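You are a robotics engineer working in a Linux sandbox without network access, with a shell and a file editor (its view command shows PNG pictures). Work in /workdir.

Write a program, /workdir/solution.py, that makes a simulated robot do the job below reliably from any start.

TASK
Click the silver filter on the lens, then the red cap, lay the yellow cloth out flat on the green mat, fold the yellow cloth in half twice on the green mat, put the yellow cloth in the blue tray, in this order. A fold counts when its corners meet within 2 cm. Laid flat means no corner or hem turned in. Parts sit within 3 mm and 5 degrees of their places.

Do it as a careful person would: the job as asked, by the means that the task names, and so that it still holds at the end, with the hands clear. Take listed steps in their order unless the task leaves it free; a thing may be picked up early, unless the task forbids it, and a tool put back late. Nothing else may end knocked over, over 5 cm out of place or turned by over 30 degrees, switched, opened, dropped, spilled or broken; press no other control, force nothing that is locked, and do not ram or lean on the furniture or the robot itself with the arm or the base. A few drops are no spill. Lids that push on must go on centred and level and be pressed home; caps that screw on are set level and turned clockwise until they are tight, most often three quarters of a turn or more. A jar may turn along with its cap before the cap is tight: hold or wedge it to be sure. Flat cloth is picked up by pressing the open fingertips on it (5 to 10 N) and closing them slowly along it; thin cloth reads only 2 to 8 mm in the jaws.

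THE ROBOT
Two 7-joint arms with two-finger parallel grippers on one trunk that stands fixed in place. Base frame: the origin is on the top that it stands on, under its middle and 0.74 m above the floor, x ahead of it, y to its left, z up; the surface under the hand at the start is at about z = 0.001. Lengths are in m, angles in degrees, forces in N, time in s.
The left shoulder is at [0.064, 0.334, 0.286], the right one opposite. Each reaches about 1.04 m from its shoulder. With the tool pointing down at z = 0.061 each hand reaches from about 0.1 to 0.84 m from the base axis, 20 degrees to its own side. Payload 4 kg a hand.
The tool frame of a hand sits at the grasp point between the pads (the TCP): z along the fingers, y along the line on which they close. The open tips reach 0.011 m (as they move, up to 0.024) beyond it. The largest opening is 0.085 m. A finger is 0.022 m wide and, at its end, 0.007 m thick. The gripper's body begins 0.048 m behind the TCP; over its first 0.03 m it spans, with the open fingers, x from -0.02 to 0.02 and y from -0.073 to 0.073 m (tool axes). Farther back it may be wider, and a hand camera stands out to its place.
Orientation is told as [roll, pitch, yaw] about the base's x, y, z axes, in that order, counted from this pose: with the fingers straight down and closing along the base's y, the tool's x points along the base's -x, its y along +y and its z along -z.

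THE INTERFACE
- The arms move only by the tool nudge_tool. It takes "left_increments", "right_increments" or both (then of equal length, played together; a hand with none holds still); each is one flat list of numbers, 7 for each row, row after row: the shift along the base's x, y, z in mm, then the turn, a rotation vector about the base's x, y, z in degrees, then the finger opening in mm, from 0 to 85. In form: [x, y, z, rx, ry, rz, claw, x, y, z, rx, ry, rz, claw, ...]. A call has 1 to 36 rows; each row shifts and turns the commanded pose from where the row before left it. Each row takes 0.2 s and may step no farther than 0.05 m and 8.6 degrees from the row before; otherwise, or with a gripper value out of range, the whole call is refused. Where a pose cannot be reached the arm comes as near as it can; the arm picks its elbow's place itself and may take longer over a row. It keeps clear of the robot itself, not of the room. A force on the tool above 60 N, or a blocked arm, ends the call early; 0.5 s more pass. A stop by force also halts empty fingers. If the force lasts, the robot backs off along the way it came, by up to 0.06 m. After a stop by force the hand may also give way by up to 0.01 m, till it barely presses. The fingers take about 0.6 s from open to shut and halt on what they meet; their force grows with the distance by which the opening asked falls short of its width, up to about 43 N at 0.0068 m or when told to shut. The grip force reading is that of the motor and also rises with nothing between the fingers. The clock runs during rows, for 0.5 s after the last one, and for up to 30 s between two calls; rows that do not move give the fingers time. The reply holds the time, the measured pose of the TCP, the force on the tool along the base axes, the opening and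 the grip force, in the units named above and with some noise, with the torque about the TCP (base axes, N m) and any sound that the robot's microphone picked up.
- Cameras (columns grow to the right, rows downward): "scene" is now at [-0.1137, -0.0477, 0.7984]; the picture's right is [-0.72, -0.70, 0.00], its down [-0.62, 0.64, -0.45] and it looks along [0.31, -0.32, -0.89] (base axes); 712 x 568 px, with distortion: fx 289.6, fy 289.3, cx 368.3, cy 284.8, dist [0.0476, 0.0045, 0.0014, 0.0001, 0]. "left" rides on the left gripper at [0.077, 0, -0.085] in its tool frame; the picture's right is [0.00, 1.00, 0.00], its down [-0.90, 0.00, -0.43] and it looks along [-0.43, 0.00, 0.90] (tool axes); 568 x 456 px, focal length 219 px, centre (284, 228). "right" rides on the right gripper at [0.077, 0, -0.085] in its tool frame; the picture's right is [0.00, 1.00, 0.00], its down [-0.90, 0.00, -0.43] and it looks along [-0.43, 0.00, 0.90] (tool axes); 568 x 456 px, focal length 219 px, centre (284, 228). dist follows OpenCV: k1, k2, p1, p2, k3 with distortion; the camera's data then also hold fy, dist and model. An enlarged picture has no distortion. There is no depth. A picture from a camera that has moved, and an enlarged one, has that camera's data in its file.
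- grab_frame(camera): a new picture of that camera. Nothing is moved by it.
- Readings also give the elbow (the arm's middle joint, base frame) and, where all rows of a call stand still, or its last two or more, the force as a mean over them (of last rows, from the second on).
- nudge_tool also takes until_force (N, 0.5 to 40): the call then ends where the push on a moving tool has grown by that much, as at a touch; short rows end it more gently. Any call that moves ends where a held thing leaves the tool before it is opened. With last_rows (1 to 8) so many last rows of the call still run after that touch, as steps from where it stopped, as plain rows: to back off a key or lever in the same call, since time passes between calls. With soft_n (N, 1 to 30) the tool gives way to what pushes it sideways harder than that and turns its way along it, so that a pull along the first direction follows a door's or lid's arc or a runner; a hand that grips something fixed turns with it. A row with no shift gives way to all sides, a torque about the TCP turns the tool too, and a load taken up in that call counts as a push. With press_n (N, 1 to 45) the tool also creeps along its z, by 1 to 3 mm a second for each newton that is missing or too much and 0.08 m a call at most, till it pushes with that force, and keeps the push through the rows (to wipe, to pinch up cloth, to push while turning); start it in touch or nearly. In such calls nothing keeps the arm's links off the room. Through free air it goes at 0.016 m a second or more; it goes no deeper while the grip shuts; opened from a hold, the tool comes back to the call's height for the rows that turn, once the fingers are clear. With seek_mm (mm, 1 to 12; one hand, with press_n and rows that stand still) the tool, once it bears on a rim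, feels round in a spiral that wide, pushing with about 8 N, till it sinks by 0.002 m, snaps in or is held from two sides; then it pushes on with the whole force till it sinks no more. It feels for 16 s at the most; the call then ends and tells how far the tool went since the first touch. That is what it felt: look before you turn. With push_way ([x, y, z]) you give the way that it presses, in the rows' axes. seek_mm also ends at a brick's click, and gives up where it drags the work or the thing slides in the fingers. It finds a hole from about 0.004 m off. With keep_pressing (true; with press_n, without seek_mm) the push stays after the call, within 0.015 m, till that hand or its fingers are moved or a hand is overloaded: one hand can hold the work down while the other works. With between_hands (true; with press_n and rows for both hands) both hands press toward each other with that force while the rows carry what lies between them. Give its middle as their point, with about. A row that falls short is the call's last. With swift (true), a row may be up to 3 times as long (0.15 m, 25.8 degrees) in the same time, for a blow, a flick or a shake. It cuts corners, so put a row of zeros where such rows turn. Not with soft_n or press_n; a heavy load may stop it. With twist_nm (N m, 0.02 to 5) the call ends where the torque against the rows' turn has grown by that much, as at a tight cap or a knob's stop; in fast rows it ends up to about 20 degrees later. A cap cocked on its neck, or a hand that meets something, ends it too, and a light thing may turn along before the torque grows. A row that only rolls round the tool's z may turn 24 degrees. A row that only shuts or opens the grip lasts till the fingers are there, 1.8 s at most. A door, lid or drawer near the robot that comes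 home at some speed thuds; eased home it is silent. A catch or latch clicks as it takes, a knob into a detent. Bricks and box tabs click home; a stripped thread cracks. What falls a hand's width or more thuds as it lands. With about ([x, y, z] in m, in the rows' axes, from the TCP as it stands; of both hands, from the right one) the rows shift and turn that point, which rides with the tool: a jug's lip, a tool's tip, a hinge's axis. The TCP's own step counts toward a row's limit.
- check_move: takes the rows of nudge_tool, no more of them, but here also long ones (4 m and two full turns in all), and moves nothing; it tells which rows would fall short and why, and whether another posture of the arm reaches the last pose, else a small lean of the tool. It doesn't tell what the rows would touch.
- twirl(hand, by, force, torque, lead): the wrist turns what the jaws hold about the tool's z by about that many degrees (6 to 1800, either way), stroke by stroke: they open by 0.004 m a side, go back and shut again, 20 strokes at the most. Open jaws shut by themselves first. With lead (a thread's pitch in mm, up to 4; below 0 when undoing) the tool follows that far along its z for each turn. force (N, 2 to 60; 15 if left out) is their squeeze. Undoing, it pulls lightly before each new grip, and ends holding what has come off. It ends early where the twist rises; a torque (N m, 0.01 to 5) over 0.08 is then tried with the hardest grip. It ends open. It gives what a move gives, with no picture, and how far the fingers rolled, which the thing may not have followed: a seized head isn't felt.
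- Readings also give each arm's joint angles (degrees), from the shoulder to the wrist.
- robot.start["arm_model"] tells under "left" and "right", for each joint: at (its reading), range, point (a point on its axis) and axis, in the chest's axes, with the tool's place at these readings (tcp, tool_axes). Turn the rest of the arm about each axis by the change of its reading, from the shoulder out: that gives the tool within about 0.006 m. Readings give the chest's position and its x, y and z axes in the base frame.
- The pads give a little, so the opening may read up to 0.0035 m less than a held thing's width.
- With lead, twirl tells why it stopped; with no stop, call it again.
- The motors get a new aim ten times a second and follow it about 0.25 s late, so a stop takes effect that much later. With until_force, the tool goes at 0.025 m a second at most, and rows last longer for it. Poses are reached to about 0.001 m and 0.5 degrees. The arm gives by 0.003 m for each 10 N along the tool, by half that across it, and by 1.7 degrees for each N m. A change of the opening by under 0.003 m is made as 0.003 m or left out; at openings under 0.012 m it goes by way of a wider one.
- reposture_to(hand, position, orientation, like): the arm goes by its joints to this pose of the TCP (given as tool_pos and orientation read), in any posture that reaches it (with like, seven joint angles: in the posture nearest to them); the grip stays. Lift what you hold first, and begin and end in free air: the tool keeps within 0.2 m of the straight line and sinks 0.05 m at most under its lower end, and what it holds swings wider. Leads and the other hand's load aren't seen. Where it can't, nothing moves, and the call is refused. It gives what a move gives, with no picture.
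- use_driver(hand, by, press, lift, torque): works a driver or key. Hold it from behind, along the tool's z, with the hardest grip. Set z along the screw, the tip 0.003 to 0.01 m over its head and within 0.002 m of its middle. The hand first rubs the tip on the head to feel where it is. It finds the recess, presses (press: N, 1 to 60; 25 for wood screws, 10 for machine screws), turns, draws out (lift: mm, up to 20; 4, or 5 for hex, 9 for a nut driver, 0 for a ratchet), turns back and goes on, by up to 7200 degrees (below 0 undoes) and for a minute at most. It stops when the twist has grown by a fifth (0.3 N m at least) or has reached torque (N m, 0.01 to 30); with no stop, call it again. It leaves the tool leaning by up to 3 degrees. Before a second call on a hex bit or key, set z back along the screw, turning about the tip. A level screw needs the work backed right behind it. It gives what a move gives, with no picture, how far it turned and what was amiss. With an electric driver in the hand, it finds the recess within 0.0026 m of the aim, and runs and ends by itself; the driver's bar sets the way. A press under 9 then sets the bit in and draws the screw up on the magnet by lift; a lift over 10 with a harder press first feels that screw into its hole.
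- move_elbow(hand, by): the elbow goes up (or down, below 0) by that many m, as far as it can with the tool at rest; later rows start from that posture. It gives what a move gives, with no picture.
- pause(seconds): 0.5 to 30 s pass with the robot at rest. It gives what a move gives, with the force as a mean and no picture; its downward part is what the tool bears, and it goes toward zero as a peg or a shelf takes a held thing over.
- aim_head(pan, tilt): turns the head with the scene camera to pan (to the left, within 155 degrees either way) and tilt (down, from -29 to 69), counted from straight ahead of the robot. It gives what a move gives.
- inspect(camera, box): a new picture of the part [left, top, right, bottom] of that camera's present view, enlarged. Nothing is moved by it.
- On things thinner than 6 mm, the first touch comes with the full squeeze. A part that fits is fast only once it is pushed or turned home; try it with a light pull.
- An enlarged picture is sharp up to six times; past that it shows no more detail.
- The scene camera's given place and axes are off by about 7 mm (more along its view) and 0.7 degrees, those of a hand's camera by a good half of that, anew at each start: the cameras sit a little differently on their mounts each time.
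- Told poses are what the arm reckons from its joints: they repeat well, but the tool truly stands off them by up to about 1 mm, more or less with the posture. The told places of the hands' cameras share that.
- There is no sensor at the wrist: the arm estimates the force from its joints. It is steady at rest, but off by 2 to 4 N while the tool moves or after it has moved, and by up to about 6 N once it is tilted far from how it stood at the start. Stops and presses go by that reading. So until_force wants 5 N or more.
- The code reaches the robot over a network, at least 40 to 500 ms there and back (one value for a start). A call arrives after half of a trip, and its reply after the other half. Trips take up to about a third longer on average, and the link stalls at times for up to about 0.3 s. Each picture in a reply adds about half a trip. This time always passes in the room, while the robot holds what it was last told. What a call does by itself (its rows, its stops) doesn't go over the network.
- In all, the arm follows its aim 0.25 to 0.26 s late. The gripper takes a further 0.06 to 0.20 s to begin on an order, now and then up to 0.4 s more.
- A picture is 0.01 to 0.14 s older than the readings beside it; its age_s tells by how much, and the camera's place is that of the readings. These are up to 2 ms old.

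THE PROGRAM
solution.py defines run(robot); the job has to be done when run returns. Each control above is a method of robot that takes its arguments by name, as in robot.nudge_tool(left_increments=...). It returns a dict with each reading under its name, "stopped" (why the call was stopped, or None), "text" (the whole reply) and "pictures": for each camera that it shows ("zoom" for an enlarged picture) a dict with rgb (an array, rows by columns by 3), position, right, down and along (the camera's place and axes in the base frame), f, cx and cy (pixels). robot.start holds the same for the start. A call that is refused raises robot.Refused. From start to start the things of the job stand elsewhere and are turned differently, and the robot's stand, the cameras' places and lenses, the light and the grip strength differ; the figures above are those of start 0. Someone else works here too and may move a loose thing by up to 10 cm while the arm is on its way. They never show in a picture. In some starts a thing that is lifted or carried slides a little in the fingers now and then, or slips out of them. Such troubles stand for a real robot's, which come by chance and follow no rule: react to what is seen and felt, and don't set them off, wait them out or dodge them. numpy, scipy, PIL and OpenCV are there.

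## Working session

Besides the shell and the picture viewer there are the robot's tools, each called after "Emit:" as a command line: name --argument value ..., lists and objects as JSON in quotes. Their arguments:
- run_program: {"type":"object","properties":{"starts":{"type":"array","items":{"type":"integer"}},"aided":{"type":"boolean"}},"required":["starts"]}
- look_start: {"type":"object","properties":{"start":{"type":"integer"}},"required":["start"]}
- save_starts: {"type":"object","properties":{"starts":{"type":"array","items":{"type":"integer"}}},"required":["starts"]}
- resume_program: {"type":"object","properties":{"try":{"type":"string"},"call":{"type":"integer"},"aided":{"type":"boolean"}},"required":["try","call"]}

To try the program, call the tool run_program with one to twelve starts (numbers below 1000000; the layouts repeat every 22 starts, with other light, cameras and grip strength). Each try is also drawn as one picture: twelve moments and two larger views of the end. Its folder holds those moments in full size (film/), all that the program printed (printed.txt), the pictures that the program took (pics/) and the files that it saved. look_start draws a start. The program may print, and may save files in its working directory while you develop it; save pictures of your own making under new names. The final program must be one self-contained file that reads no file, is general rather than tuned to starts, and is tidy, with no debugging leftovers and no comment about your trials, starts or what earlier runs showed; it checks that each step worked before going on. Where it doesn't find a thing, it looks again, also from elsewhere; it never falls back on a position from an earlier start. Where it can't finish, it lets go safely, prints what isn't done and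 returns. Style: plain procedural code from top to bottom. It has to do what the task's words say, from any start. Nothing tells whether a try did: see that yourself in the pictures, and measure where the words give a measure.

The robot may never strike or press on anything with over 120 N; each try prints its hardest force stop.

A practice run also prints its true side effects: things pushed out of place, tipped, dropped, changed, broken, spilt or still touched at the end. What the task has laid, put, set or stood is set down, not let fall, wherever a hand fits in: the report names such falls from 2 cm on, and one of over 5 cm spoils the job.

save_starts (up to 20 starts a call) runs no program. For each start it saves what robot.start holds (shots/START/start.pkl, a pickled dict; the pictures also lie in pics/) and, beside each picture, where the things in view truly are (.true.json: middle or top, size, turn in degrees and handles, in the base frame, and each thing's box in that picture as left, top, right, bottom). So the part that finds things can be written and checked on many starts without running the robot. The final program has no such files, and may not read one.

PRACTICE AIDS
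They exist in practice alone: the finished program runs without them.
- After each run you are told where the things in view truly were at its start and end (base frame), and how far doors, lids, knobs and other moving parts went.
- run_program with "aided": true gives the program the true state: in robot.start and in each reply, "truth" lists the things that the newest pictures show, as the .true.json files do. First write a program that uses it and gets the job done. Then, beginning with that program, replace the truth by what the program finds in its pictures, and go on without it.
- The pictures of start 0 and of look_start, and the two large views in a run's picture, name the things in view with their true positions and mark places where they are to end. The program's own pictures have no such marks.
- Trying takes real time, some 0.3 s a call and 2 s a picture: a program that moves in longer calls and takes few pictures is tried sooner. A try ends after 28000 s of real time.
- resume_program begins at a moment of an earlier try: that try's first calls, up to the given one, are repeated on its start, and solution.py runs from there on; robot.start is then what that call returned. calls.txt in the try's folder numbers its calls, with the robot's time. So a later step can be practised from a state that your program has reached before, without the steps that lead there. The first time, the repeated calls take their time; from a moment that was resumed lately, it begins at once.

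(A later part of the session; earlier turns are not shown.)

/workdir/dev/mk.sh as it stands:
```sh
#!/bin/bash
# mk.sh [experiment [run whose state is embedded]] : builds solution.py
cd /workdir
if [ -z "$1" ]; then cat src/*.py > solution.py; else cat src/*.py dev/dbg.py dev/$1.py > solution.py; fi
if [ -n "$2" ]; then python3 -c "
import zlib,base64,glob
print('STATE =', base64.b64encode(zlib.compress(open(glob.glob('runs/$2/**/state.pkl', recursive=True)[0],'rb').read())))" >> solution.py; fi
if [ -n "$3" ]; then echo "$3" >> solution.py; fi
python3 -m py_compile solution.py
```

Emit:
run_program --starts '[176,186,189,195,197,182,191,193,178,180,184,187]' --aided true

```text
start 176: the program crashed; ended at 85 s after 32 calls; force stops 0; side effects: none; picture: runs/147_start176/film.png
truly, at the start (base frame, m): zoom lens middle [0.356, -0.072, 0.033], turned 12.0 degrees; silver filter middle [0.258, -0.094, 0.011], turned -125.0 degrees; red cap middle [0.036, -0.14, 0.008], turned 4.0 degrees; yellow cloth middle [0.236, -0.431, 0.012], its own corners [[0.077, -0.447, 0.014], [0.158, -0.63, 0.003], [0.346, -0.377, 0.003], [0.374, -0.277, 0.01]], 43% lying open; green mat top [0.228, -0.43, 0.002], turned 90.0 degrees; lens tray top [0.141, -0.83, 0.004], turned -92.0 degrees; white stock carton middle [0.558, -0.6, 0.038], turned -84.0 degrees; white stock carton middle [0.57, -0.678, 0.038], turned -93.0 degrees; dusting brush middle [0.549, -0.481, 0.004], turned -65.0 degrees; dust blower middle [0.568, -0.37, 0.063], turned 90.0 degrees; white stock carton middle [0.558, -0.756, 0.038], turned -88.0 degrees; white stock carton middle [0.563, -0.24, 0.03], turned -86.0 degrees; white stock carton middle [0.57, -0.834, 0.038],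 turned -99.0 degrees
truly, at the end (base frame, m): zoom lens middle [0.356, -0.072, 0.033], turned 12.0 degrees; silver filter middle [0.356, -0.072, 0.067], turned -140.0 degrees; red cap middle [0.036, -0.14, 0.008], turned 4.0 degrees; yellow cloth middle [0.236, -0.431, 0.012], its own corners [[0.077, -0.447, 0.014], [0.158, -0.63, 0.003], [0.346, -0.377, 0.003], [0.374, -0.277, 0.01]], 43% lying open; green mat top [0.228, -0.43, 0.002], turned 90.0 degrees; lens tray top [0.141, -0.83, 0.004], turned -92.0 degrees; white stock carton middle [0.563, -0.24, 0.03], turned -86.0 degrees; blue patch plug middle [0.138, 0.095, 0.008], turned -25.0 degrees; wiring chart middle [0.517, 0.315, 0.133], turned -90.0 degrees; green patch plug middle [0.103, 0.12, 0.008], turned -25.0 degrees; yellow patch plug middle [0.068, 0.075, 0.008], turned -25.0 degrees; dust blower middle [0.568, -0.37, 0.063], turned 90.0 degrees; white patch plug middle [0.033, 0.13, 0.008], turned -25.0 degrees; red patch plug middle [-0.002, 0.085, 0.008], turned -25.0 degrees
Traceback (most recent call last):
  File "solution.py", line 1549, in run
    trace('click_on', lambda res, n, *_: n + ' #%d' % CALLS[0]); _run(Counting(r))
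                                                                 ~~~~^^^^^^^^^^^^^
  File "solution.py", line 1374, in run
    fit_part(name)
    ~~~~~~~~^^^^^^
  File "solution.py", line 1319, in fit_part
    return click_on(name, shunned, half_hidden=tries_left < 5)
  File "solution.py", line 1405, in w
    print('  %.0f' % readings.get('time', 0), name, show(r, *a, **k) if show else r)
                                                    ~~~~^^^^^^^^^^^^
TypeError: run.<locals>.<lambda>() got an unexpected keyword argument 'half_hidden'

start 186: the program crashed; ended at 88 s after 33 calls; force stops 0; side effects: none; picture: runs/147_start186/film.png
truly, at the start (base frame, m): zoom lens middle [0.255, -0.07, 0.033], turned -179.0 degrees; silver filter middle [0.011, -0.098, 0.012], turned 156.0 degrees; red cap middle [0.167, 0.002, 0.007], turned 136.0 degrees; yellow cloth middle [0.239, -0.358, 0.012], its own corners [[0.098, -0.435, 0.015], [0.244, -0.572, 0.003], [0.32, -0.267, 0.003], [0.306, -0.163, 0.01]], 43% lying open; green mat top [0.228, -0.38, 0.002], turned 90.0 degrees; lens tray top [0.137, -0.777, 0.004], turned -89.0 degrees; white stock carton middle [0.558, -0.55, 0.038], turned -84.0 degrees; white stock carton middle [0.57, -0.628, 0.038], turned -93.0 degrees; white stock carton middle [0.558, -0.706, 0.038], turned -88.0 degrees; white stock carton middle [0.57, -0.784, 0.038], turned -99.0 degrees; dusting brush middle [0.548, -0.431, 0.004], turned -65.0 degrees; white stock carton middle [0.563, -0.19, 0.03], turned -86.0 degrees; dust blower middle [0.568, -0.32, 0.063], turned 90.0 degrees
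truly, at the end (base frame, m): zoom lens middle [0.253, -0.069, 0.033], turned -180.0 degrees; silver filter middle [0.253, -0.069, 0.067], turned -175.0 degrees; red cap middle [0.167, 0.002, 0.007], turned 136.0 degrees; yellow cloth middle [0.239, -0.358, 0.012], its own corners [[0.098, -0.435, 0.015], [0.244, -0.572, 0.003], [0.32, -0.267, 0.003], [0.306, -0.163, 0.01]], 43% lying open; green mat top [0.228, -0.38, 0.002], turned 90.0 degrees; lens tray top [0.137, -0.777, 0.004], turned -89.0 degrees; blue patch plug middle [0.138, 0.145, 0.008], turned -25.0 degrees; yellow patch plug middle [0.068, 0.125, 0.008], turned -25.0 degrees; green patch plug middle [0.103, 0.17, 0.008], turned -25.0 degrees; white stock carton middle [0.563, -0.19, 0.03], turned -86.0 degrees; white stock carton middle [0.558, -0.55, 0.038], turned -84.0 degrees; red patch plug middle [-0.002, 0.135, 0.008], turned -25.0 degrees; dusting brush middle [0.548, -0.431, 0.004], turned -65.0 degrees; white patch plug middle [0.033, 0.18, 0.008], turned -25.0 degrees; dust blower middle [0.568, -0.32, 0.063], turned 90.0 degrees; white stock carton middle [0.57, -0.628, 0.038], turned -93.0 degrees
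Traceback (most recent call last):
  File "solution.py", line 1549, in run
    trace('click_on', lambda res, n, *_: n + ' #%d' % CALLS[0]); _run(Counting(r))
                                                                 ~~~~^^^^^^^^^^^^^
  File "solution.py", line 1374, in run
    fit_part(name)
    ~~~~~~~~^^^^^^
  File "solution.py", line 1319, in fit_part
    return click_on(name, shunned, half_hidden=tries_left < 5)
  File "solution.py", line 1405, in w
    print('  %.0f' % readings.get('time', 0), name, show(r, *a, **k) if show else r)
                                                    ~~~~^^^^^^^^^^^^
TypeError: run.<locals>.<lambda>() got an unexpected keyword argument 'half_hidden'

start 189: the program crashed; ended at 85 s after 32 calls; force stops 0; side effects: none; picture: runs/147_start189/film.png
truly, at the start (base frame, m): zoom lens middle [0.218, -0.102, 0.033], turned -106.0 degrees; silver filter middle [0.383, -0.082, 0.011], turned 40.0 degrees; red cap middle [0.118, -0.02, 0.007], turned -52.0 degrees; yellow cloth middle [0.237, -0.42, 0.012], its own corners [[0.108, -0.515, 0.015], [0.271, -0.631, 0.003], [0.306, -0.319, 0.003], [0.278, -0.217, 0.011]], 43% lying open; green mat top [0.228, -0.43, 0.002], turned 90.0 degrees; lens tray top [0.142, -0.832, 0.004], turned -95.0 degrees; dust blower middle [0.568, -0.37, 0.063], turned 90.0 degrees; dusting brush middle [0.549, -0.481, 0.004], turned -65.0 degrees; white stock carton middle [0.558, -0.6, 0.038], turned -84.0 degrees; white stock carton middle [0.57, -0.678, 0.038], turned -93.0 degrees; white stock carton middle [0.563, -0.24, 0.03], turned -86.0 degrees; white stock carton middle [0.558, -0.756, 0.038], turned -88.0 degrees
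truly, at the end (base frame, m): zoom lens middle [0.218, -0.102, 0.033], turned -106.0 degrees; silver filter middle [0.218, -0.102, 0.067], turned 50.0 degrees; red cap middle [0.118, -0.02, 0.007], turned -52.0 degrees; yellow cloth middle [0.237, -0.42, 0.012], its own corners [[0.108, -0.515, 0.015], [0.271, -0.631, 0.003], [0.306, -0.319, 0.003], [0.278, -0.217, 0.011]], 43% lying open; green mat top [0.228, -0.43, 0.002], turned 90.0 degrees; lens tray top [0.142, -0.832, 0.004], turned -95.0 degrees; blue patch plug middle [0.138, 0.095, 0.008], turned -25.0 degrees; yellow patch plug middle [0.068, 0.075, 0.008], turned -25.0 degrees; green patch plug middle [0.103, 0.12, 0.008], turned -25.0 degrees; wiring chart middle [0.517, 0.315, 0.133], turned -90.0 degrees; red patch plug middle [-0.002, 0.085, 0.008], turned -25.0 degrees; white patch plug middle [0.033, 0.13, 0.008], turned -25.0 degrees; white stock carton middle [0.563, -0.24, 0.03], turned -86.0 degrees
Traceback (most recent call last):
  File "solution.py", line 1549, in run
    trace('click_on', lambda res, n, *_: n + ' #%d' % CALLS[0]); _run(Counting(r))
                                                                 ~~~~^^^^^^^^^^^^^
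  File "solution.py", line 1374, in run
    fit_part(name)
    ~~~~~~~~^^^^^^
  File "solution.py", line 1319, in fit_part
    return click_on(name, shunned, half_hidden=tries_left < 5)
  File "solution.py", line 1405, in w
    print('  %.0f' % readings.get('time', 0), name, show(r, *a, **k) if show else r)
                                                    ~~~~^^^^^^^^^^^^
TypeError: run.<locals>.<lambda>() got an unexpected keyword argument 'half_hidden'

start 195: the program crashed; ended at 89 s after 32 calls; force stops 0; side effects: none; picture: runs/147_start195/film.png
truly, at the start (base frame, m): zoom lens middle [0.258, -0.1, 0.033], turned 176.0 degrees; silver filter middle [0.188, -0.049, 0.011], turned 4.0 degrees; red cap middle [0.019, -0.102, 0.007], turned 128.0 degrees; yellow cloth middle [0.245, -0.418, 0.012], its own corners [[0.103, -0.492, 0.015], [0.246, -0.633, 0.003], [0.327, -0.327, 0.003], [0.316, -0.224, 0.01]], 43% lying open; green mat top [0.228, -0.43, 0.002], turned 90.0 degrees; lens tray top [0.148, -0.835, 0.004], turned -90.0 degrees; white stock carton middle [0.558, -0.6, 0.038], turned -84.0 degrees; white stock carton middle [0.57, -0.678, 0.038], turned -93.0 degrees; dusting brush middle [0.549, -0.481, 0.004], turned -65.0 degrees; white stock carton middle [0.558, -0.756, 0.038], turned -88.0 degrees; dust blower middle [0.568, -0.37, 0.063], turned 90.0 degrees; white stock carton middle [0.57, -0.834, 0.038], turned -99.0 degrees; white stock carton middle [0.563, -0.24, 0.03], turned -86.0 degrees
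truly, at the end (base frame, m): zoom lens middle [0.257, -0.101, 0.033], turned 176.0 degrees; silver filter middle [0.257, -0.101, 0.067], turned -12.0 degrees; red cap middle [0.019, -0.102, 0.007], turned 128.0 degrees; yellow cloth middle [0.245, -0.418, 0.012], its own corners [[0.103, -0.492, 0.015], [0.246, -0.633, 0.003], [0.327, -0.327, 0.003], [0.316, -0.224, 0.01]], 43% lying open; green mat top [0.228, -0.43, 0.002], turned 90.0 degrees; lens tray top [0.148, -0.835, 0.004], turned -90.0 degrees; blue patch plug middle [0.138, 0.095, 0.008], turned -25.0 degrees; yellow patch plug middle [0.068, 0.075, 0.008], turned -25.0 degrees; green patch plug middle [0.103, 0.12, 0.008], turned -25.0 degrees; wiring chart middle [0.517, 0.315, 0.133], turned -90.0 degrees; red patch plug middle [-0.002, 0.085, 0.008], turned -25.0 degrees; white patch plug middle [0.033, 0.13, 0.008], turned -25.0 degrees; white stock carton middle [0.563, -0.24, 0.03], turned -86.0 degrees; dust blower middle [0.568, -0.37, 0.063], turned 90.0 degrees
Traceback (most recent call last):
  File "solution.py", line 1549, in run
    trace('click_on', lambda res, n, *_: n + ' #%d' % CALLS[0]); _run(Counting(r))
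                                                                 ~~~~^^^^^^^^^^^^^
  File "solution.py", line 1374, in run
    fit_part(name)
    ~~~~~~~~^^^^^^
  File "solution.py", line 1319, in fit_part
    return click_on(name, shunned, half_hidden=tries_left < 5)
  File "solution.py", line 1405, in w
    print('  %.0f' % readings.get('time', 0), name, show(r, *a, **k) if show else r)
                                                    ~~~~^^^^^^^^^^^^
TypeError: run.<locals>.<lambda>() got an unexpected keyword argument 'half_hidden'

start 197: the program crashed; ended at 81 s after 32 calls; force stops 0; side effects: none; picture: runs/147_start197/film.png
truly, at the start (base frame, m): zoom lens middle [0.221, -0.414, 0.033], turned -91.0 degrees; silver filter middle [0.351, -0.466, 0.011], turned 24.0 degrees; red cap middle [0.262, -0.517, 0.007], turned 67.0 degrees; yellow cloth middle [0.142, -0.064, 0.012], its own corners [[0.24, 0.064, 0.015], [0.051, 0.131, 0.003], [0.105, -0.181, 0.003], [0.16, -0.269, 0.011]], 43% lying open; green mat top [0.172, -0.07, 0.002], turned -90.0 degrees; lens tray top [0.306, 0.344, 0.004], turned 88.0 degrees; red patch plug middle [0.402, -0.585, 0.008], turned 155.0 degrees; yellow patch plug middle [0.332, -0.575, 0.008], turned 155.0 degrees; white patch plug middle [0.367, -0.63, 0.008], turned 155.0 degrees; green patch plug middle [0.297, -0.62, 0.008], turned 155.0 degrees; blue patch plug middle [0.262, -0.595, 0.008], turned 155.0 degrees
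truly, at the end (base frame, m): zoom lens middle [0.221, -0.414, 0.033], turned -91.0 degrees; silver filter middle [0.221, -0.414, 0.067], turned 26.0 degrees; red cap middle [0.262, -0.517, 0.007], turned 67.0 degrees; yellow cloth middle [0.142, -0.064, 0.012], its own corners [[0.24, 0.064, 0.015], [0.051, 0.131, 0.003], [0.105, -0.181, 0.003], [0.16, -0.269, 0.011]], 43% lying open; green mat top [0.172, -0.07, 0.002], turned -90.0 degrees; lens tray top [0.306, 0.344, 0.004], turned 88.0 degrees; blue patch plug middle [0.262, -0.595, 0.008], turned 155.0 degrees; yellow patch plug middle [0.332, -0.575, 0.008], turned 155.0 degrees; green patch plug middle [0.297, -0.62, 0.008], turned 155.0 degrees; blue tray middle [0.306, 0.344, 0.014], turned 88.0 degrees; white stock carton middle [-0.163, -0.26, 0.03], turned 94.0 degrees
Traceback (most recent call last):
  File "solution.py", line 1549, in run
    trace('click_on', lambda res, n, *_: n + ' #%d' % CALLS[0]); _run(Counting(r))
                                                                 ~~~~^^^^^^^^^^^^^
  File "solution.py", line 1374, in run
    fit_part(name)
    ~~~~~~~~^^^^^^
  File "solution.py", line 1319, in fit_part
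    return click_on(name, shunned, half_hidden=tries_left < 5)
  File "solution.py", line 1405, in w
    print('  %.0f' % readings.get('time', 0), name, show(r, *a, **k) if show else r)
                                                    ~~~~^^^^^^^^^^^^
TypeError: run.<locals>.<lambda>() got an unexpected keyword argument 'half_hidden'

start 182: the program crashed; ended at 84 s after 32 calls; force stops 0; side effects: none; picture: runs/147_start182/film.png
truly, at the start (base frame, m): zoom lens middle [0.15, -0.025, 0.033], turned -154.0 degrees; silver filter middle [0.165, -0.125, 0.011], turned -53.0 degrees; red cap middle [0.01, -0.111, 0.007], turned 165.0 degrees; yellow cloth middle [0.192, -0.4, 0.012], its own corners [[0.048, -0.47, 0.015], [0.187, -0.614, 0.003], [0.277, -0.312, 0.003], [0.269, -0.208, 0.011]], 43% lying open; green mat top [0.228, -0.43, 0.002], turned 90.0 degrees; lens tray top [0.103, -0.839, 0.004], turned -91.0 degrees; white stock carton middle [0.558, -0.6, 0.038], turned -84.0 degrees; white stock carton middle [0.57, -0.678, 0.038], turned -93.0 degrees; dusting brush middle [0.548, -0.481, 0.004], turned -65.0 degrees; white stock carton middle [0.558, -0.756, 0.038], turned -88.0 degrees; dust blower middle [0.568, -0.37, 0.063], turned 90.0 degrees; white stock carton middle [0.57, -0.834, 0.038], turned -99.0 degrees; white stock carton middle [0.563, -0.24, 0.03], turned -86.0 degrees
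truly, at the end (base frame, m): zoom lens middle [0.15, -0.025, 0.033], turned -155.0 degrees; silver filter middle [0.15, -0.025, 0.067], turned -56.0 degrees; red cap middle [0.01, -0.111, 0.007], turned 165.0 degrees; yellow cloth middle [0.192, -0.4, 0.012], its own corners [[0.048, -0.47, 0.015], [0.187, -0.614, 0.003], [0.277, -0.312, 0.003], [0.269, -0.208, 0.011]], 43% lying open; green mat top [0.228, -0.43, 0.002], turned 90.0 degrees; lens tray top [0.103, -0.839, 0.004], turned -91.0 degrees; blue patch plug middle [0.138, 0.095, 0.008], turned -25.0 degrees; yellow patch plug middle [0.068, 0.075, 0.008], turned -25.0 degrees; green patch plug middle [0.103, 0.12, 0.008], turned -25.0 degrees; red patch plug middle [-0.002, 0.085, 0.008], turned -25.0 degrees; white patch plug middle [0.033, 0.13, 0.008], turned -25.0 degrees; wiring chart middle [0.517, 0.315, 0.133], turned -90.0 degrees
Traceback (most recent call last):
  File "solution.py", line 1549, in run
    trace('click_on', lambda res, n, *_: n + ' #%d' % CALLS[0]); _run(Counting(r))
                                                                 ~~~~^^^^^^^^^^^^^
  File "solution.py", line 1374, in run
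    fit_part(name)
    ~~~~~~~~^^^^^^
  File "solution.py", line 1319, in fit_part
    return click_on(name, shunned, half_hidden=tries_left < 5)
  File "solution.py", line 1405, in w
    print('  %.0f' % readings.get('time', 0), name, show(r, *a, **k) if show else r)
                                                    ~~~~^^^^^^^^^^^^
TypeError: run.<locals>.<lambda>() got an unexpected keyword argument 'half_hidden'

start 191: the program crashed; ended at 82 s after 33 calls; force stops 0; side effects: none; picture: runs/147_start191/film.png
truly, at the start (base frame, m): zoom lens middle [0.247, -0.045, 0.034], turned 142.0 degrees; silver filter middle [0.051, 0.086, 0.011], turned 100.0 degrees; red cap middle [0.146, 0.046, 0.007], turned -160.0 degrees; yellow cloth middle [0.268, -0.36, 0.012], its own corners [[0.114, -0.404, 0.015], [0.228, -0.571, 0.003], [0.367, -0.287, 0.003], [0.376, -0.183, 0.011]], 43% lying open; green mat top [0.228, -0.33, 0.002], turned 90.0 degrees; lens tray top [0.156, -0.736, 0.004], turned -89.0 degrees; white stock carton middle [0.558, -0.5, 0.038], turned -84.0 degrees; white stock carton middle [0.57, -0.578, 0.038], turned -93.0 degrees; dusting brush middle [0.549, -0.381, 0.004], turned -65.0 degrees; dust blower middle [0.568, -0.27, 0.063], turned 90.0 degrees; white stock carton middle [0.558, -0.656, 0.038], turned -88.0 degrees; white stock carton middle [0.563, -0.14, 0.03], turned -86.0 degrees; white stock carton middle [0.57, -0.734, 0.038], turned -99.0 degrees
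truly, at the end (base frame, m): zoom lens middle [0.247, -0.045, 0.034], turned 142.0 degrees; silver filter middle [0.247, -0.043, 0.068], turned 64.0 degrees; red cap middle [0.146, 0.046, 0.007], turned -160.0 degrees; yellow cloth middle [0.268, -0.36, 0.012], its own corners [[0.114, -0.404, 0.015], [0.228, -0.571, 0.003], [0.367, -0.287, 0.003], [0.376, -0.183, 0.011]], 43% lying open; green mat top [0.228, -0.33, 0.002], turned 90.0 degrees; lens tray top [0.156, -0.736, 0.004], turned -89.0 degrees; blue patch plug middle [0.138, 0.195, 0.008], turned -25.0 degrees; yellow patch plug middle [0.068, 0.175, 0.008], turned -25.0 degrees; green patch plug middle [0.103, 0.22, 0.008], turned -25.0 degrees; wiring chart middle [0.517, 0.415, 0.133], turned -90.0 degrees; white stock carton middle [0.563, -0.14, 0.03], turned -86.0 degrees; red patch plug middle [-0.002, 0.185, 0.008], turned -25.0 degrees; white patch plug middle [0.033, 0.23, 0.008], turned -25.0 degrees; dust blower middle [0.568, -0.27, 0.063], turned 90.0 degrees
Traceback (most recent call last):
  File "solution.py", line 1549, in run
    trace('click_on', lambda res, n, *_: n + ' #%d' % CALLS[0]); _run(Counting(r))
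                                                                 ~~~~^^^^^^^^^^^^^
  File "solution.py", line 1374, in run
    fit_part(name)
    ~~~~~~~~^^^^^^
  File "solution.py", line 1319, in fit_part
    return click_on(name, shunned, half_hidden=tries_left < 5)
  File "solution.py", line 1405, in w
    print('  %.0f' % readings.get('time', 0), name, show(r, *a, **k) if show else r)
                                                    ~~~~^^^^^^^^^^^^
TypeError: run.<locals>.<lambda>() got an unexpected keyword argument 'half_hidden'

start 193: the program crashed; ended at 83 s after 32 calls; force stops 0; side effects: none; picture: runs/147_start193/film.png
truly, at the start (base frame, m): zoom lens middle [0.316, -0.112, 0.033], turned -94.0 degrees; silver filter middle [0.22, -0.07, 0.011], turned 57.0 degrees; red cap middle [0.136, -0.069, 0.007], turned -68.0 degrees; yellow cloth middle [0.259, -0.412, 0.012], its own corners [[0.101, -0.443, 0.015], [0.199, -0.618, 0.003], [0.364, -0.349, 0.003], [0.383, -0.247, 0.011]], 43% lying open; green mat top [0.228, -0.43, 0.002], turned 90.0 degrees; lens tray top [0.256, -0.835, 0.004], turned -85.0 degrees; white stock carton middle [0.558, -0.6, 0.038], turned -84.0 degrees; white stock carton middle [0.57, -0.678, 0.038], turned -93.0 degrees; dusting brush middle [0.548, -0.481, 0.004], turned -65.0 degrees; white stock carton middle [0.563, -0.24, 0.03], turned -86.0 degrees; dust blower middle [0.568, -0.37, 0.063], turned 90.0 degrees; white stock carton middle [0.558, -0.756, 0.038], turned -88.0 degrees; white stock carton middle [0.57, -0.834, 0.038], turned -99.0 degrees; wiring chart middle [0.517, 0.315, 0.133], turned -90.0 degrees
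truly, at the end (base frame, m): zoom lens middle [0.315, -0.112, 0.033], turned -94.0 degrees; silver filter middle [0.315, -0.112, 0.067], turned 42.0 degrees; red cap middle [0.136, -0.069, 0.007], turned -68.0 degrees; yellow cloth middle [0.259, -0.412, 0.012], its own corners [[0.101, -0.443, 0.015], [0.199, -0.618, 0.003], [0.364, -0.349, 0.003], [0.383, -0.247, 0.011]], 43% lying open; green mat top [0.228, -0.43, 0.002], turned 90.0 degrees; lens tray top [0.256, -0.835, 0.004], turned -85.0 degrees; white stock carton middle [0.563, -0.24, 0.03], turned -86.0 degrees; blue patch plug middle [0.138, 0.095, 0.008], turned -25.0 degrees; wiring chart middle [0.517, 0.315, 0.133], turned -90.0 degrees; yellow patch plug middle [0.068, 0.075, 0.008], turned -25.0 degrees; green patch plug middle [0.103, 0.12, 0.008], turned -25.0 degrees; dust blower middle [0.568, -0.37, 0.063], turned 90.0 degrees; white patch plug middle [0.033, 0.13, 0.008], turned -25.0 degrees; red patch plug middle [-0.002, 0.085, 0.008], turned -25.0 degrees
Traceback (most recent call last):
  File "solution.py", line 1549, in run
    trace('click_on', lambda res, n, *_: n + ' #%d' % CALLS[0]); _run(Counting(r))
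                                                                 ~~~~^^^^^^^^^^^^^
  File "solution.py", line 1374, in run
    fit_part(name)
    ~~~~~~~~^^^^^^
  File "solution.py", line 1319, in fit_part
    return click_on(name, shunned, half_hidden=tries_left < 5)
  File "solution.py", line 1405, in w
    print('  %.0f' % readings.get('time', 0), name, show(r, *a, **k) if show else r)
                                                    ~~~~^^^^^^^^^^^^
TypeError: run.<locals>.<lambda>() got an unexpected keyword argument 'half_hidden'

start 178: the program crashed; ended at 85 s after 32 calls; force stops 0; side effects: none; picture: runs/147_start178/film.png
truly, at the start (base frame, m): zoom lens middle [0.224, -0.127, 0.033], turned 80.0 degrees; silver filter middle [0.352, -0.07, 0.011], turned 91.0 degrees; red cap middle [0.133, -0.03, 0.007], turned -67.0 degrees; yellow cloth middle [0.205, -0.415, 0.012], its own corners [[0.057, -0.475, 0.016], [0.184, -0.629, 0.003], [0.297, -0.334, 0.003], [0.296, -0.23, 0.011]], 43% lying open; green mat top [0.228, -0.43, 0.002], turned 90.0 degrees; lens tray top [0.195, -0.834, 0.004], turned -86.0 degrees; white stock carton middle [0.558, -0.6, 0.038], turned -84.0 degrees; dusting brush middle [0.548, -0.481, 0.004], turned -65.0 degrees; dust blower middle [0.568, -0.37, 0.063], turned 90.0 degrees; white stock carton middle [0.563, -0.24, 0.03], turned -86.0 degrees; white stock carton middle [0.57, -0.678, 0.038], turned -93.0 degrees; wiring chart middle [0.517, 0.315, 0.133], turned -90.0 degrees
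truly, at the end (base frame, m): zoom lens middle [0.224, -0.127, 0.033], turned 80.0 degrees; silver filter middle [0.224, -0.127, 0.067], turned 109.0 degrees; red cap middle [0.133, -0.03, 0.007], turned -67.0 degrees; yellow cloth middle [0.205, -0.415, 0.012], its own corners [[0.057, -0.475, 0.016], [0.184, -0.629, 0.003], [0.297, -0.334, 0.003], [0.296, -0.23, 0.011]], 43% lying open; green mat top [0.228, -0.43, 0.002], turned 90.0 degrees; lens tray top [0.195, -0.834, 0.004], turned -86.0 degrees; blue patch plug middle [0.138, 0.095, 0.008], turned -25.0 degrees; yellow patch plug middle [0.068, 0.075, 0.008], turned -25.0 degrees; green patch plug middle [0.103, 0.12, 0.008], turned -25.0 degrees; wiring chart middle [0.517, 0.315, 0.133], turned -90.0 degrees; red patch plug middle [-0.002, 0.085, 0.008], turned -25.0 degrees; white patch plug middle [0.033, 0.13, 0.008], turned -25.0 degrees; white stock carton middle [0.563, -0.24, 0.03], turned -86.0 degrees; dust blower middle [0.568, -0.37, 0.063], turned 90.0 degrees
Traceback (most recent call last):
  File "solution.py", line 1549, in run
    trace('click_on', lambda res, n, *_: n + ' #%d' % CALLS[0]); _run(Counting(r))
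                                                                 ~~~~^^^^^^^^^^^^^
  File "solution.py", line 1374, in run
    fit_part(name)
    ~~~~~~~~^^^^^^
  File "solution.py", line 1319, in fit_part
    return click_on(name, shunned, half_hidden=tries_left < 5)
  File "solution.py", line 1405, in w
    print('  %.0f' % readings.get('time', 0), name, show(r, *a, **k) if show else r)
                                                    ~~~~^^^^^^^^^^^^
TypeError: run.<locals>.<lambda>() got an unexpected keyword argument 'half_hidden'

start 180: the program crashed; ended at 87 s after 33 calls; force stops 0; side effects: none; picture: runs/147_start180/film.png
truly, at the start (base frame, m): zoom lens middle [0.031, -0.12, 0.033], turned -42.0 degrees; silver filter middle [0.328, -0.086, 0.011], turned -64.0 degrees; red cap middle [0.101, -0.037, 0.007], turned -78.0 degrees; yellow cloth middle [0.282, -0.451, 0.012], its own corners [[0.162, -0.557, 0.015], [0.334, -0.658, 0.003], [0.341, -0.345, 0.003], [0.306, -0.246, 0.011]], 42% lying open; green mat top [0.228, -0.43, 0.002], turned 90.0 degrees; lens tray top [0.109, -0.834, 0.004], turned -89.0 degrees; white stock carton middle [0.558, -0.6, 0.038], turned -84.0 degrees; dust blower middle [0.568, -0.37, 0.063], turned 90.0 degrees; dusting brush middle [0.549, -0.481, 0.004], turned -65.0 degrees; white stock carton middle [0.57, -0.678, 0.038], turned -93.0 degrees; white stock carton middle [0.563, -0.24, 0.03], turned -86.0 degrees; white stock carton middle [0.558, -0.756, 0.038], turned -88.0 degrees; wiring chart middle [0.517, 0.315, 0.133], turned -90.0 degrees
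truly, at the end (base frame, m): zoom lens middle [0.031, -0.12, 0.033], turned -42.0 degrees; silver filter middle [0.031, -0.12, 0.067], turned -19.0 degrees; red cap middle [0.101, -0.037, 0.007], turned -78.0 degrees; yellow cloth middle [0.282, -0.451, 0.012], its own corners [[0.162, -0.557, 0.015], [0.334, -0.658, 0.003], [0.341, -0.345, 0.003], [0.306, -0.246, 0.011]], 42% lying open; green mat top [0.228, -0.43, 0.002], turned 90.0 degrees; lens tray top [0.109, -0.834, 0.004], turned -89.0 degrees; yellow patch plug middle [0.068, 0.075, 0.008], turned -25.0 degrees; red patch plug middle [-0.002, 0.085, 0.008], turned -25.0 degrees; blue patch plug middle [0.138, 0.095, 0.008], turned -25.0 degrees; green patch plug middle [0.103, 0.12, 0.008], turned -25.0 degrees; white patch plug middle [0.033, 0.13, 0.008], turned -25.0 degrees; wiring chart middle [0.517, 0.315, 0.133], turned -90.0 degrees
Traceback (most recent call last):
  File "solution.py", line 1549, in run
    trace('click_on', lambda res, n, *_: n + ' #%d' % CALLS[0]); _run(Counting(r))
                                                                 ~~~~^^^^^^^^^^^^^
  File "solution.py", line 1374, in run
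    fit_part(name)
    ~~~~~~~~^^^^^^
  File "solution.py", line 1319, in fit_part
    return click_on(name, shunned, half_hidden=tries_left < 5)
  File "solution.py", line 1405, in w
    print('  %.0f' % readings.get('time', 0), name, show(r, *a, **k) if show else r)
                                                    ~~~~^^^^^^^^^^^^
TypeError: run.<locals>.<lambda>() got an unexpected keyword argument 'half_hidden'

start 184: the program crashed; ended at 175 s after 59 calls; force stops 0; side effects: none; picture: runs/147_start184/film.png
truly, at the start (base frame, m): zoom lens middle [0.32, -0.108, 0.033], turned 14.0 degrees; silver filter middle [0.175, -0.077, 0.011], turned -94.0 degrees; red cap middle [0.033, -0.103, 0.007], turned -178.0 degrees; yellow cloth middle [0.24, -0.431, 0.012], its own corners [[0.087, -0.478, 0.015], [0.202, -0.643, 0.003], [0.339, -0.359, 0.003], [0.346, -0.254, 0.01]], 43% lying open; lens tray top [0.243, -0.833, 0.004], turned -88.0 degrees; white stock carton middle [0.563, -0.24, 0.03], turned -86.0 degrees; white stock carton middle [0.558, -0.6, 0.038], turned -84.0 degrees; white stock carton middle [0.57, -0.678, 0.038], turned -93.0 degrees; dusting brush middle [0.548, -0.481, 0.004], turned -65.0 degrees; dust blower middle [0.568, -0.37, 0.063], turned 90.0 degrees; white stock carton middle [0.558, -0.756, 0.038], turned -88.0 degrees; white stock carton middle [0.57, -0.834, 0.038], turned -99.0 degrees; wiring chart middle [0.517, 0.315, 0.133], turned -90.0 degrees; blue patch plug middle [0.138, 0.095, 0.008], turned -25.0 degrees
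truly, at the end (base frame, m): zoom lens middle [0.32, -0.108, 0.033], turned 14.0 degrees; silver filter middle [0.32, -0.108, 0.067], turned -129.0 degrees; red cap middle [0.033, -0.103, 0.007], turned -178.0 degrees; yellow cloth middle [0.24, -0.431, 0.012], its own corners [[0.087, -0.478, 0.015], [0.202, -0.643, 0.003], [0.339, -0.359, 0.003], [0.346, -0.254, 0.01]], 43% lying open; green mat top [0.228, -0.43, 0.002], turned 90.0 degrees; lens tray top [0.243, -0.833, 0.004], turned -88.0 degrees; white stock carton middle [0.563, -0.24, 0.03], turned -86.0 degrees; blue patch plug middle [0.138, 0.095, 0.008], turned -25.0 degrees; wiring chart middle [0.517, 0.315, 0.133], turned -90.0 degrees; yellow patch plug middle [0.068, 0.075, 0.008], turned -25.0 degrees; green patch plug middle [0.103, 0.12, 0.008], turned -25.0 degrees; dust blower middle [0.568, -0.37, 0.063], turned 90.0 degrees; white patch plug middle [0.033, 0.13, 0.008], turned -25.0 degrees; red patch plug middle [-0.002, 0.085, 0.008], turned -25.0 degrees
Traceback (most recent call last):
  File "solution.py", line 1549, in run
    trace('click_on', lambda res, n, *_: n + ' #%d' % CALLS[0]); _run(Counting(r))
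                                                                 ~~~~^^^^^^^^^^^^^
  File "solution.py", line 1374, in run
    fit_part(name)
    ~~~~~~~~^^^^^^
  File "solution.py", line 1319, in fit_part
    return click_on(name, shunned, half_hidden=tries_left < 5)
  File "solution.py", line 1405, in w
    print('  %.0f' % readings.get('time', 0), name, show(r, *a, **k) if show else r)
                                                    ~~~~^^^^^^^^^^^^
TypeError: run.<locals>.<lambda>() got an unexpected keyword argument 'half_hidden'

start 187: the program crashed; ended at 158 s after 58 calls; force stops 0; side effects: none; picture: runs/147_start187/film.png
truly, at the start (base frame, m): zoom lens middle [0.29, -0.135, 0.033], turned 160.0 degrees; silver filter middle [0.143, -0.12, 0.011], turned -12.0 degrees; red cap middle [0.167, 0.017, 0.007], turned 60.0 degrees; yellow cloth middle [0.202, -0.45, 0.012], its own corners [[0.063, -0.529, 0.015], [0.211, -0.664, 0.003], [0.282, -0.356, 0.003], [0.266, -0.253, 0.011]], 43% lying open; green mat top [0.228, -0.43, 0.002], turned 90.0 degrees; lens tray top [0.16, -0.837, 0.004], turned -90.0 degrees; white stock carton middle [0.563, -0.24, 0.03], turned -86.0 degrees; white stock carton middle [0.558, -0.6, 0.038], turned -84.0 degrees; dust blower middle [0.568, -0.37, 0.063], turned 90.0 degrees; dusting brush middle [0.548, -0.481, 0.004], turned -65.0 degrees; white stock carton middle [0.57, -0.678, 0.038], turned -93.0 degrees; white stock carton middle [0.558, -0.756, 0.038], turned -88.0 degrees
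truly, at the end (base frame, m): zoom lens middle [0.29, -0.135, 0.033], turned 161.0 degrees; silver filter middle [0.29, -0.135, 0.067], turned -20.0 degrees; red cap middle [0.167, 0.017, 0.007], turned 60.0 degrees; yellow cloth middle [0.202, -0.45, 0.012], its own corners [[0.063, -0.529, 0.015], [0.211, -0.664, 0.003], [0.282, -0.356, 0.003], [0.266, -0.253, 0.011]], 43% lying open; green mat top [0.228, -0.43, 0.002], turned 90.0 degrees; lens tray top [0.16, -0.837, 0.004], turned -90.0 degrees; blue patch plug middle [0.138, 0.095, 0.008], turned -25.0 degrees; white stock carton middle [0.563, -0.24, 0.03], turned -86.0 degrees; wiring chart middle [0.517, 0.315, 0.133], turned -90.0 degrees; yellow patch plug middle [0.068, 0.075, 0.008], turned -25.0 degrees; green patch plug middle [0.103, 0.12, 0.008], turned -25.0 degrees; dust blower middle [0.568, -0.37, 0.063], turned 90.0 degrees; red patch plug middle [-0.002, 0.085, 0.008], turned -25.0 degrees; white patch plug middle [0.033, 0.13, 0.008], turned -25.0 degrees
Traceback (most recent call last):
  File "solution.py", line 1549, in run
    trace('click_on', lambda res, n, *_: n + ' #%d' % CALLS[0]); _run(Counting(r))
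                                                                 ~~~~^^^^^^^^^^^^^
  File "solution.py", line 1374, in run
    fit_part(name)
    ~~~~~~~~^^^^^^
  File "solution.py", line 1319, in fit_part
    return click_on(name, shunned, half_hidden=tries_left < 5)
  File "solution.py", line 1405, in w
    print('  %.0f' % readings.get('time', 0), name, show(r, *a, **k) if show else r)
                                                    ~~~~^^^^^^^^^^^^
TypeError: run.<locals>.<lambda>() got an unexpected keyword argument 'half_hidden'
```

```bash
cd /workdir; sed -i 's/lambda res, n, \*_: n/lambda res, n, *_, **k: n/' dev/q53.py; dev/mk.sh q53 "" "LIMIT, FULL, SPLIT, RUBS = 5, False, True, (0.007, 0.014)"; cat dev/q53.py | sed -n 12,52p; grep -h "TROUBLE" runs/147_*/log.txt | cut -c1-100
```

```text
    if tag == 'strip': print('  S strip f', rel(Tf, Bf), 'h', rel(Th, Bh))
    elif tag == 'grip': print('  S grip T', rel(Th, h), 'B', rel(Bh, h), 'f', rel(Tf, Bf))
    elif tag in ('J1', 'J2', 'J3'): print('  S', tag, rel(Tf, Bf), '@' + rel(Bf, G['origin']))
    elif tag == 'seen': print('  S seen Tf', rel(Tf, G['left']), 'Bf', rel(Bf, G['left']))
    else: print('  S', tag, 'Tf', rel(Tf, G['aim']), 'Bf', rel(Bf, G['aim']), 'Bh', rel(Bh, G['aim']), 'Th', rel(Th, G['aim']))
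_carry = carry
def carry(goals, *a, **k):
    f = sys._getframe(1); L = f.f_locals
    if f.f_code.co_name == 'fold_again' and 'tries' not in L:
        G.update(origin=L['origin'], way=L['way']); stage('grip')
        _carry(goals)
    elif f.f_code.co_name == 'lay_hem' and 'aim' in G and False:
        out = 0.008 * direction(held_line()[1]); way = L['way']
        _carry(follow(L['landing'], way, [(-0.07, 0.085)]) + follow(L['landing'] + out, way, [(0.016, 0.048), (0.016, 0.03)]) + follow(L['landing'], way, [(0, 0.016)]), 0.01); pass
    else:
        _carry(goals, *a, **k)
        if f.f_code.co_name == 'lay_hem' and 'aim' in G: pass
_let_go = let_go
def let_go(*a, **k):
    _let_go(*a, **k)
    if sys._getframe(2).f_code.co_name == 'lay_hem' and 'aim' in G: pass
_hover = hover
def hover(poses):
    f = sys._getframe(3); L = f.f_locals
    if f.f_code.co_name == 'fold_again':
        C = corners(); G.update(way=L['way'])
        if C is not None and 'T' in G:
            key = lambda i: C[i, :2] @ L['way']; T = sorted(G['T'], key=key); B = sorted(set(range(4)) - set(T), key=key)
            G['idx'] = [T[0], B[0], B[1], T[1]]; stage('strip')
    _hover(poses)
_lay_down = lay_hem
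def lay_hem(*a):
    f = sys._getframe(1); L = f.f_locals
    if f.f_code.co_name == 'fold_once':
        C = corners()
        if C is not None: G['T'] = list(np.argsort(C[:, 2])[2:])
        G.pop('aim', None)
    else: G.update(aim=L['left'], left=L['left']); stage('seen')
    _lay_down(*a)
_clear = clear_hands
def clear_hands():
  TROUBLE 83 the fingers missed the filter [([0.176,-0.079,0.001,90,0,0],0.068,0.0),([0.33,0.28,0.33
  TROUBLE 70 the fingers missed the filter [([0.143,-0.12,0.003,255,-1,-4],0.068,0.1),([0.33,0.28,0.
```

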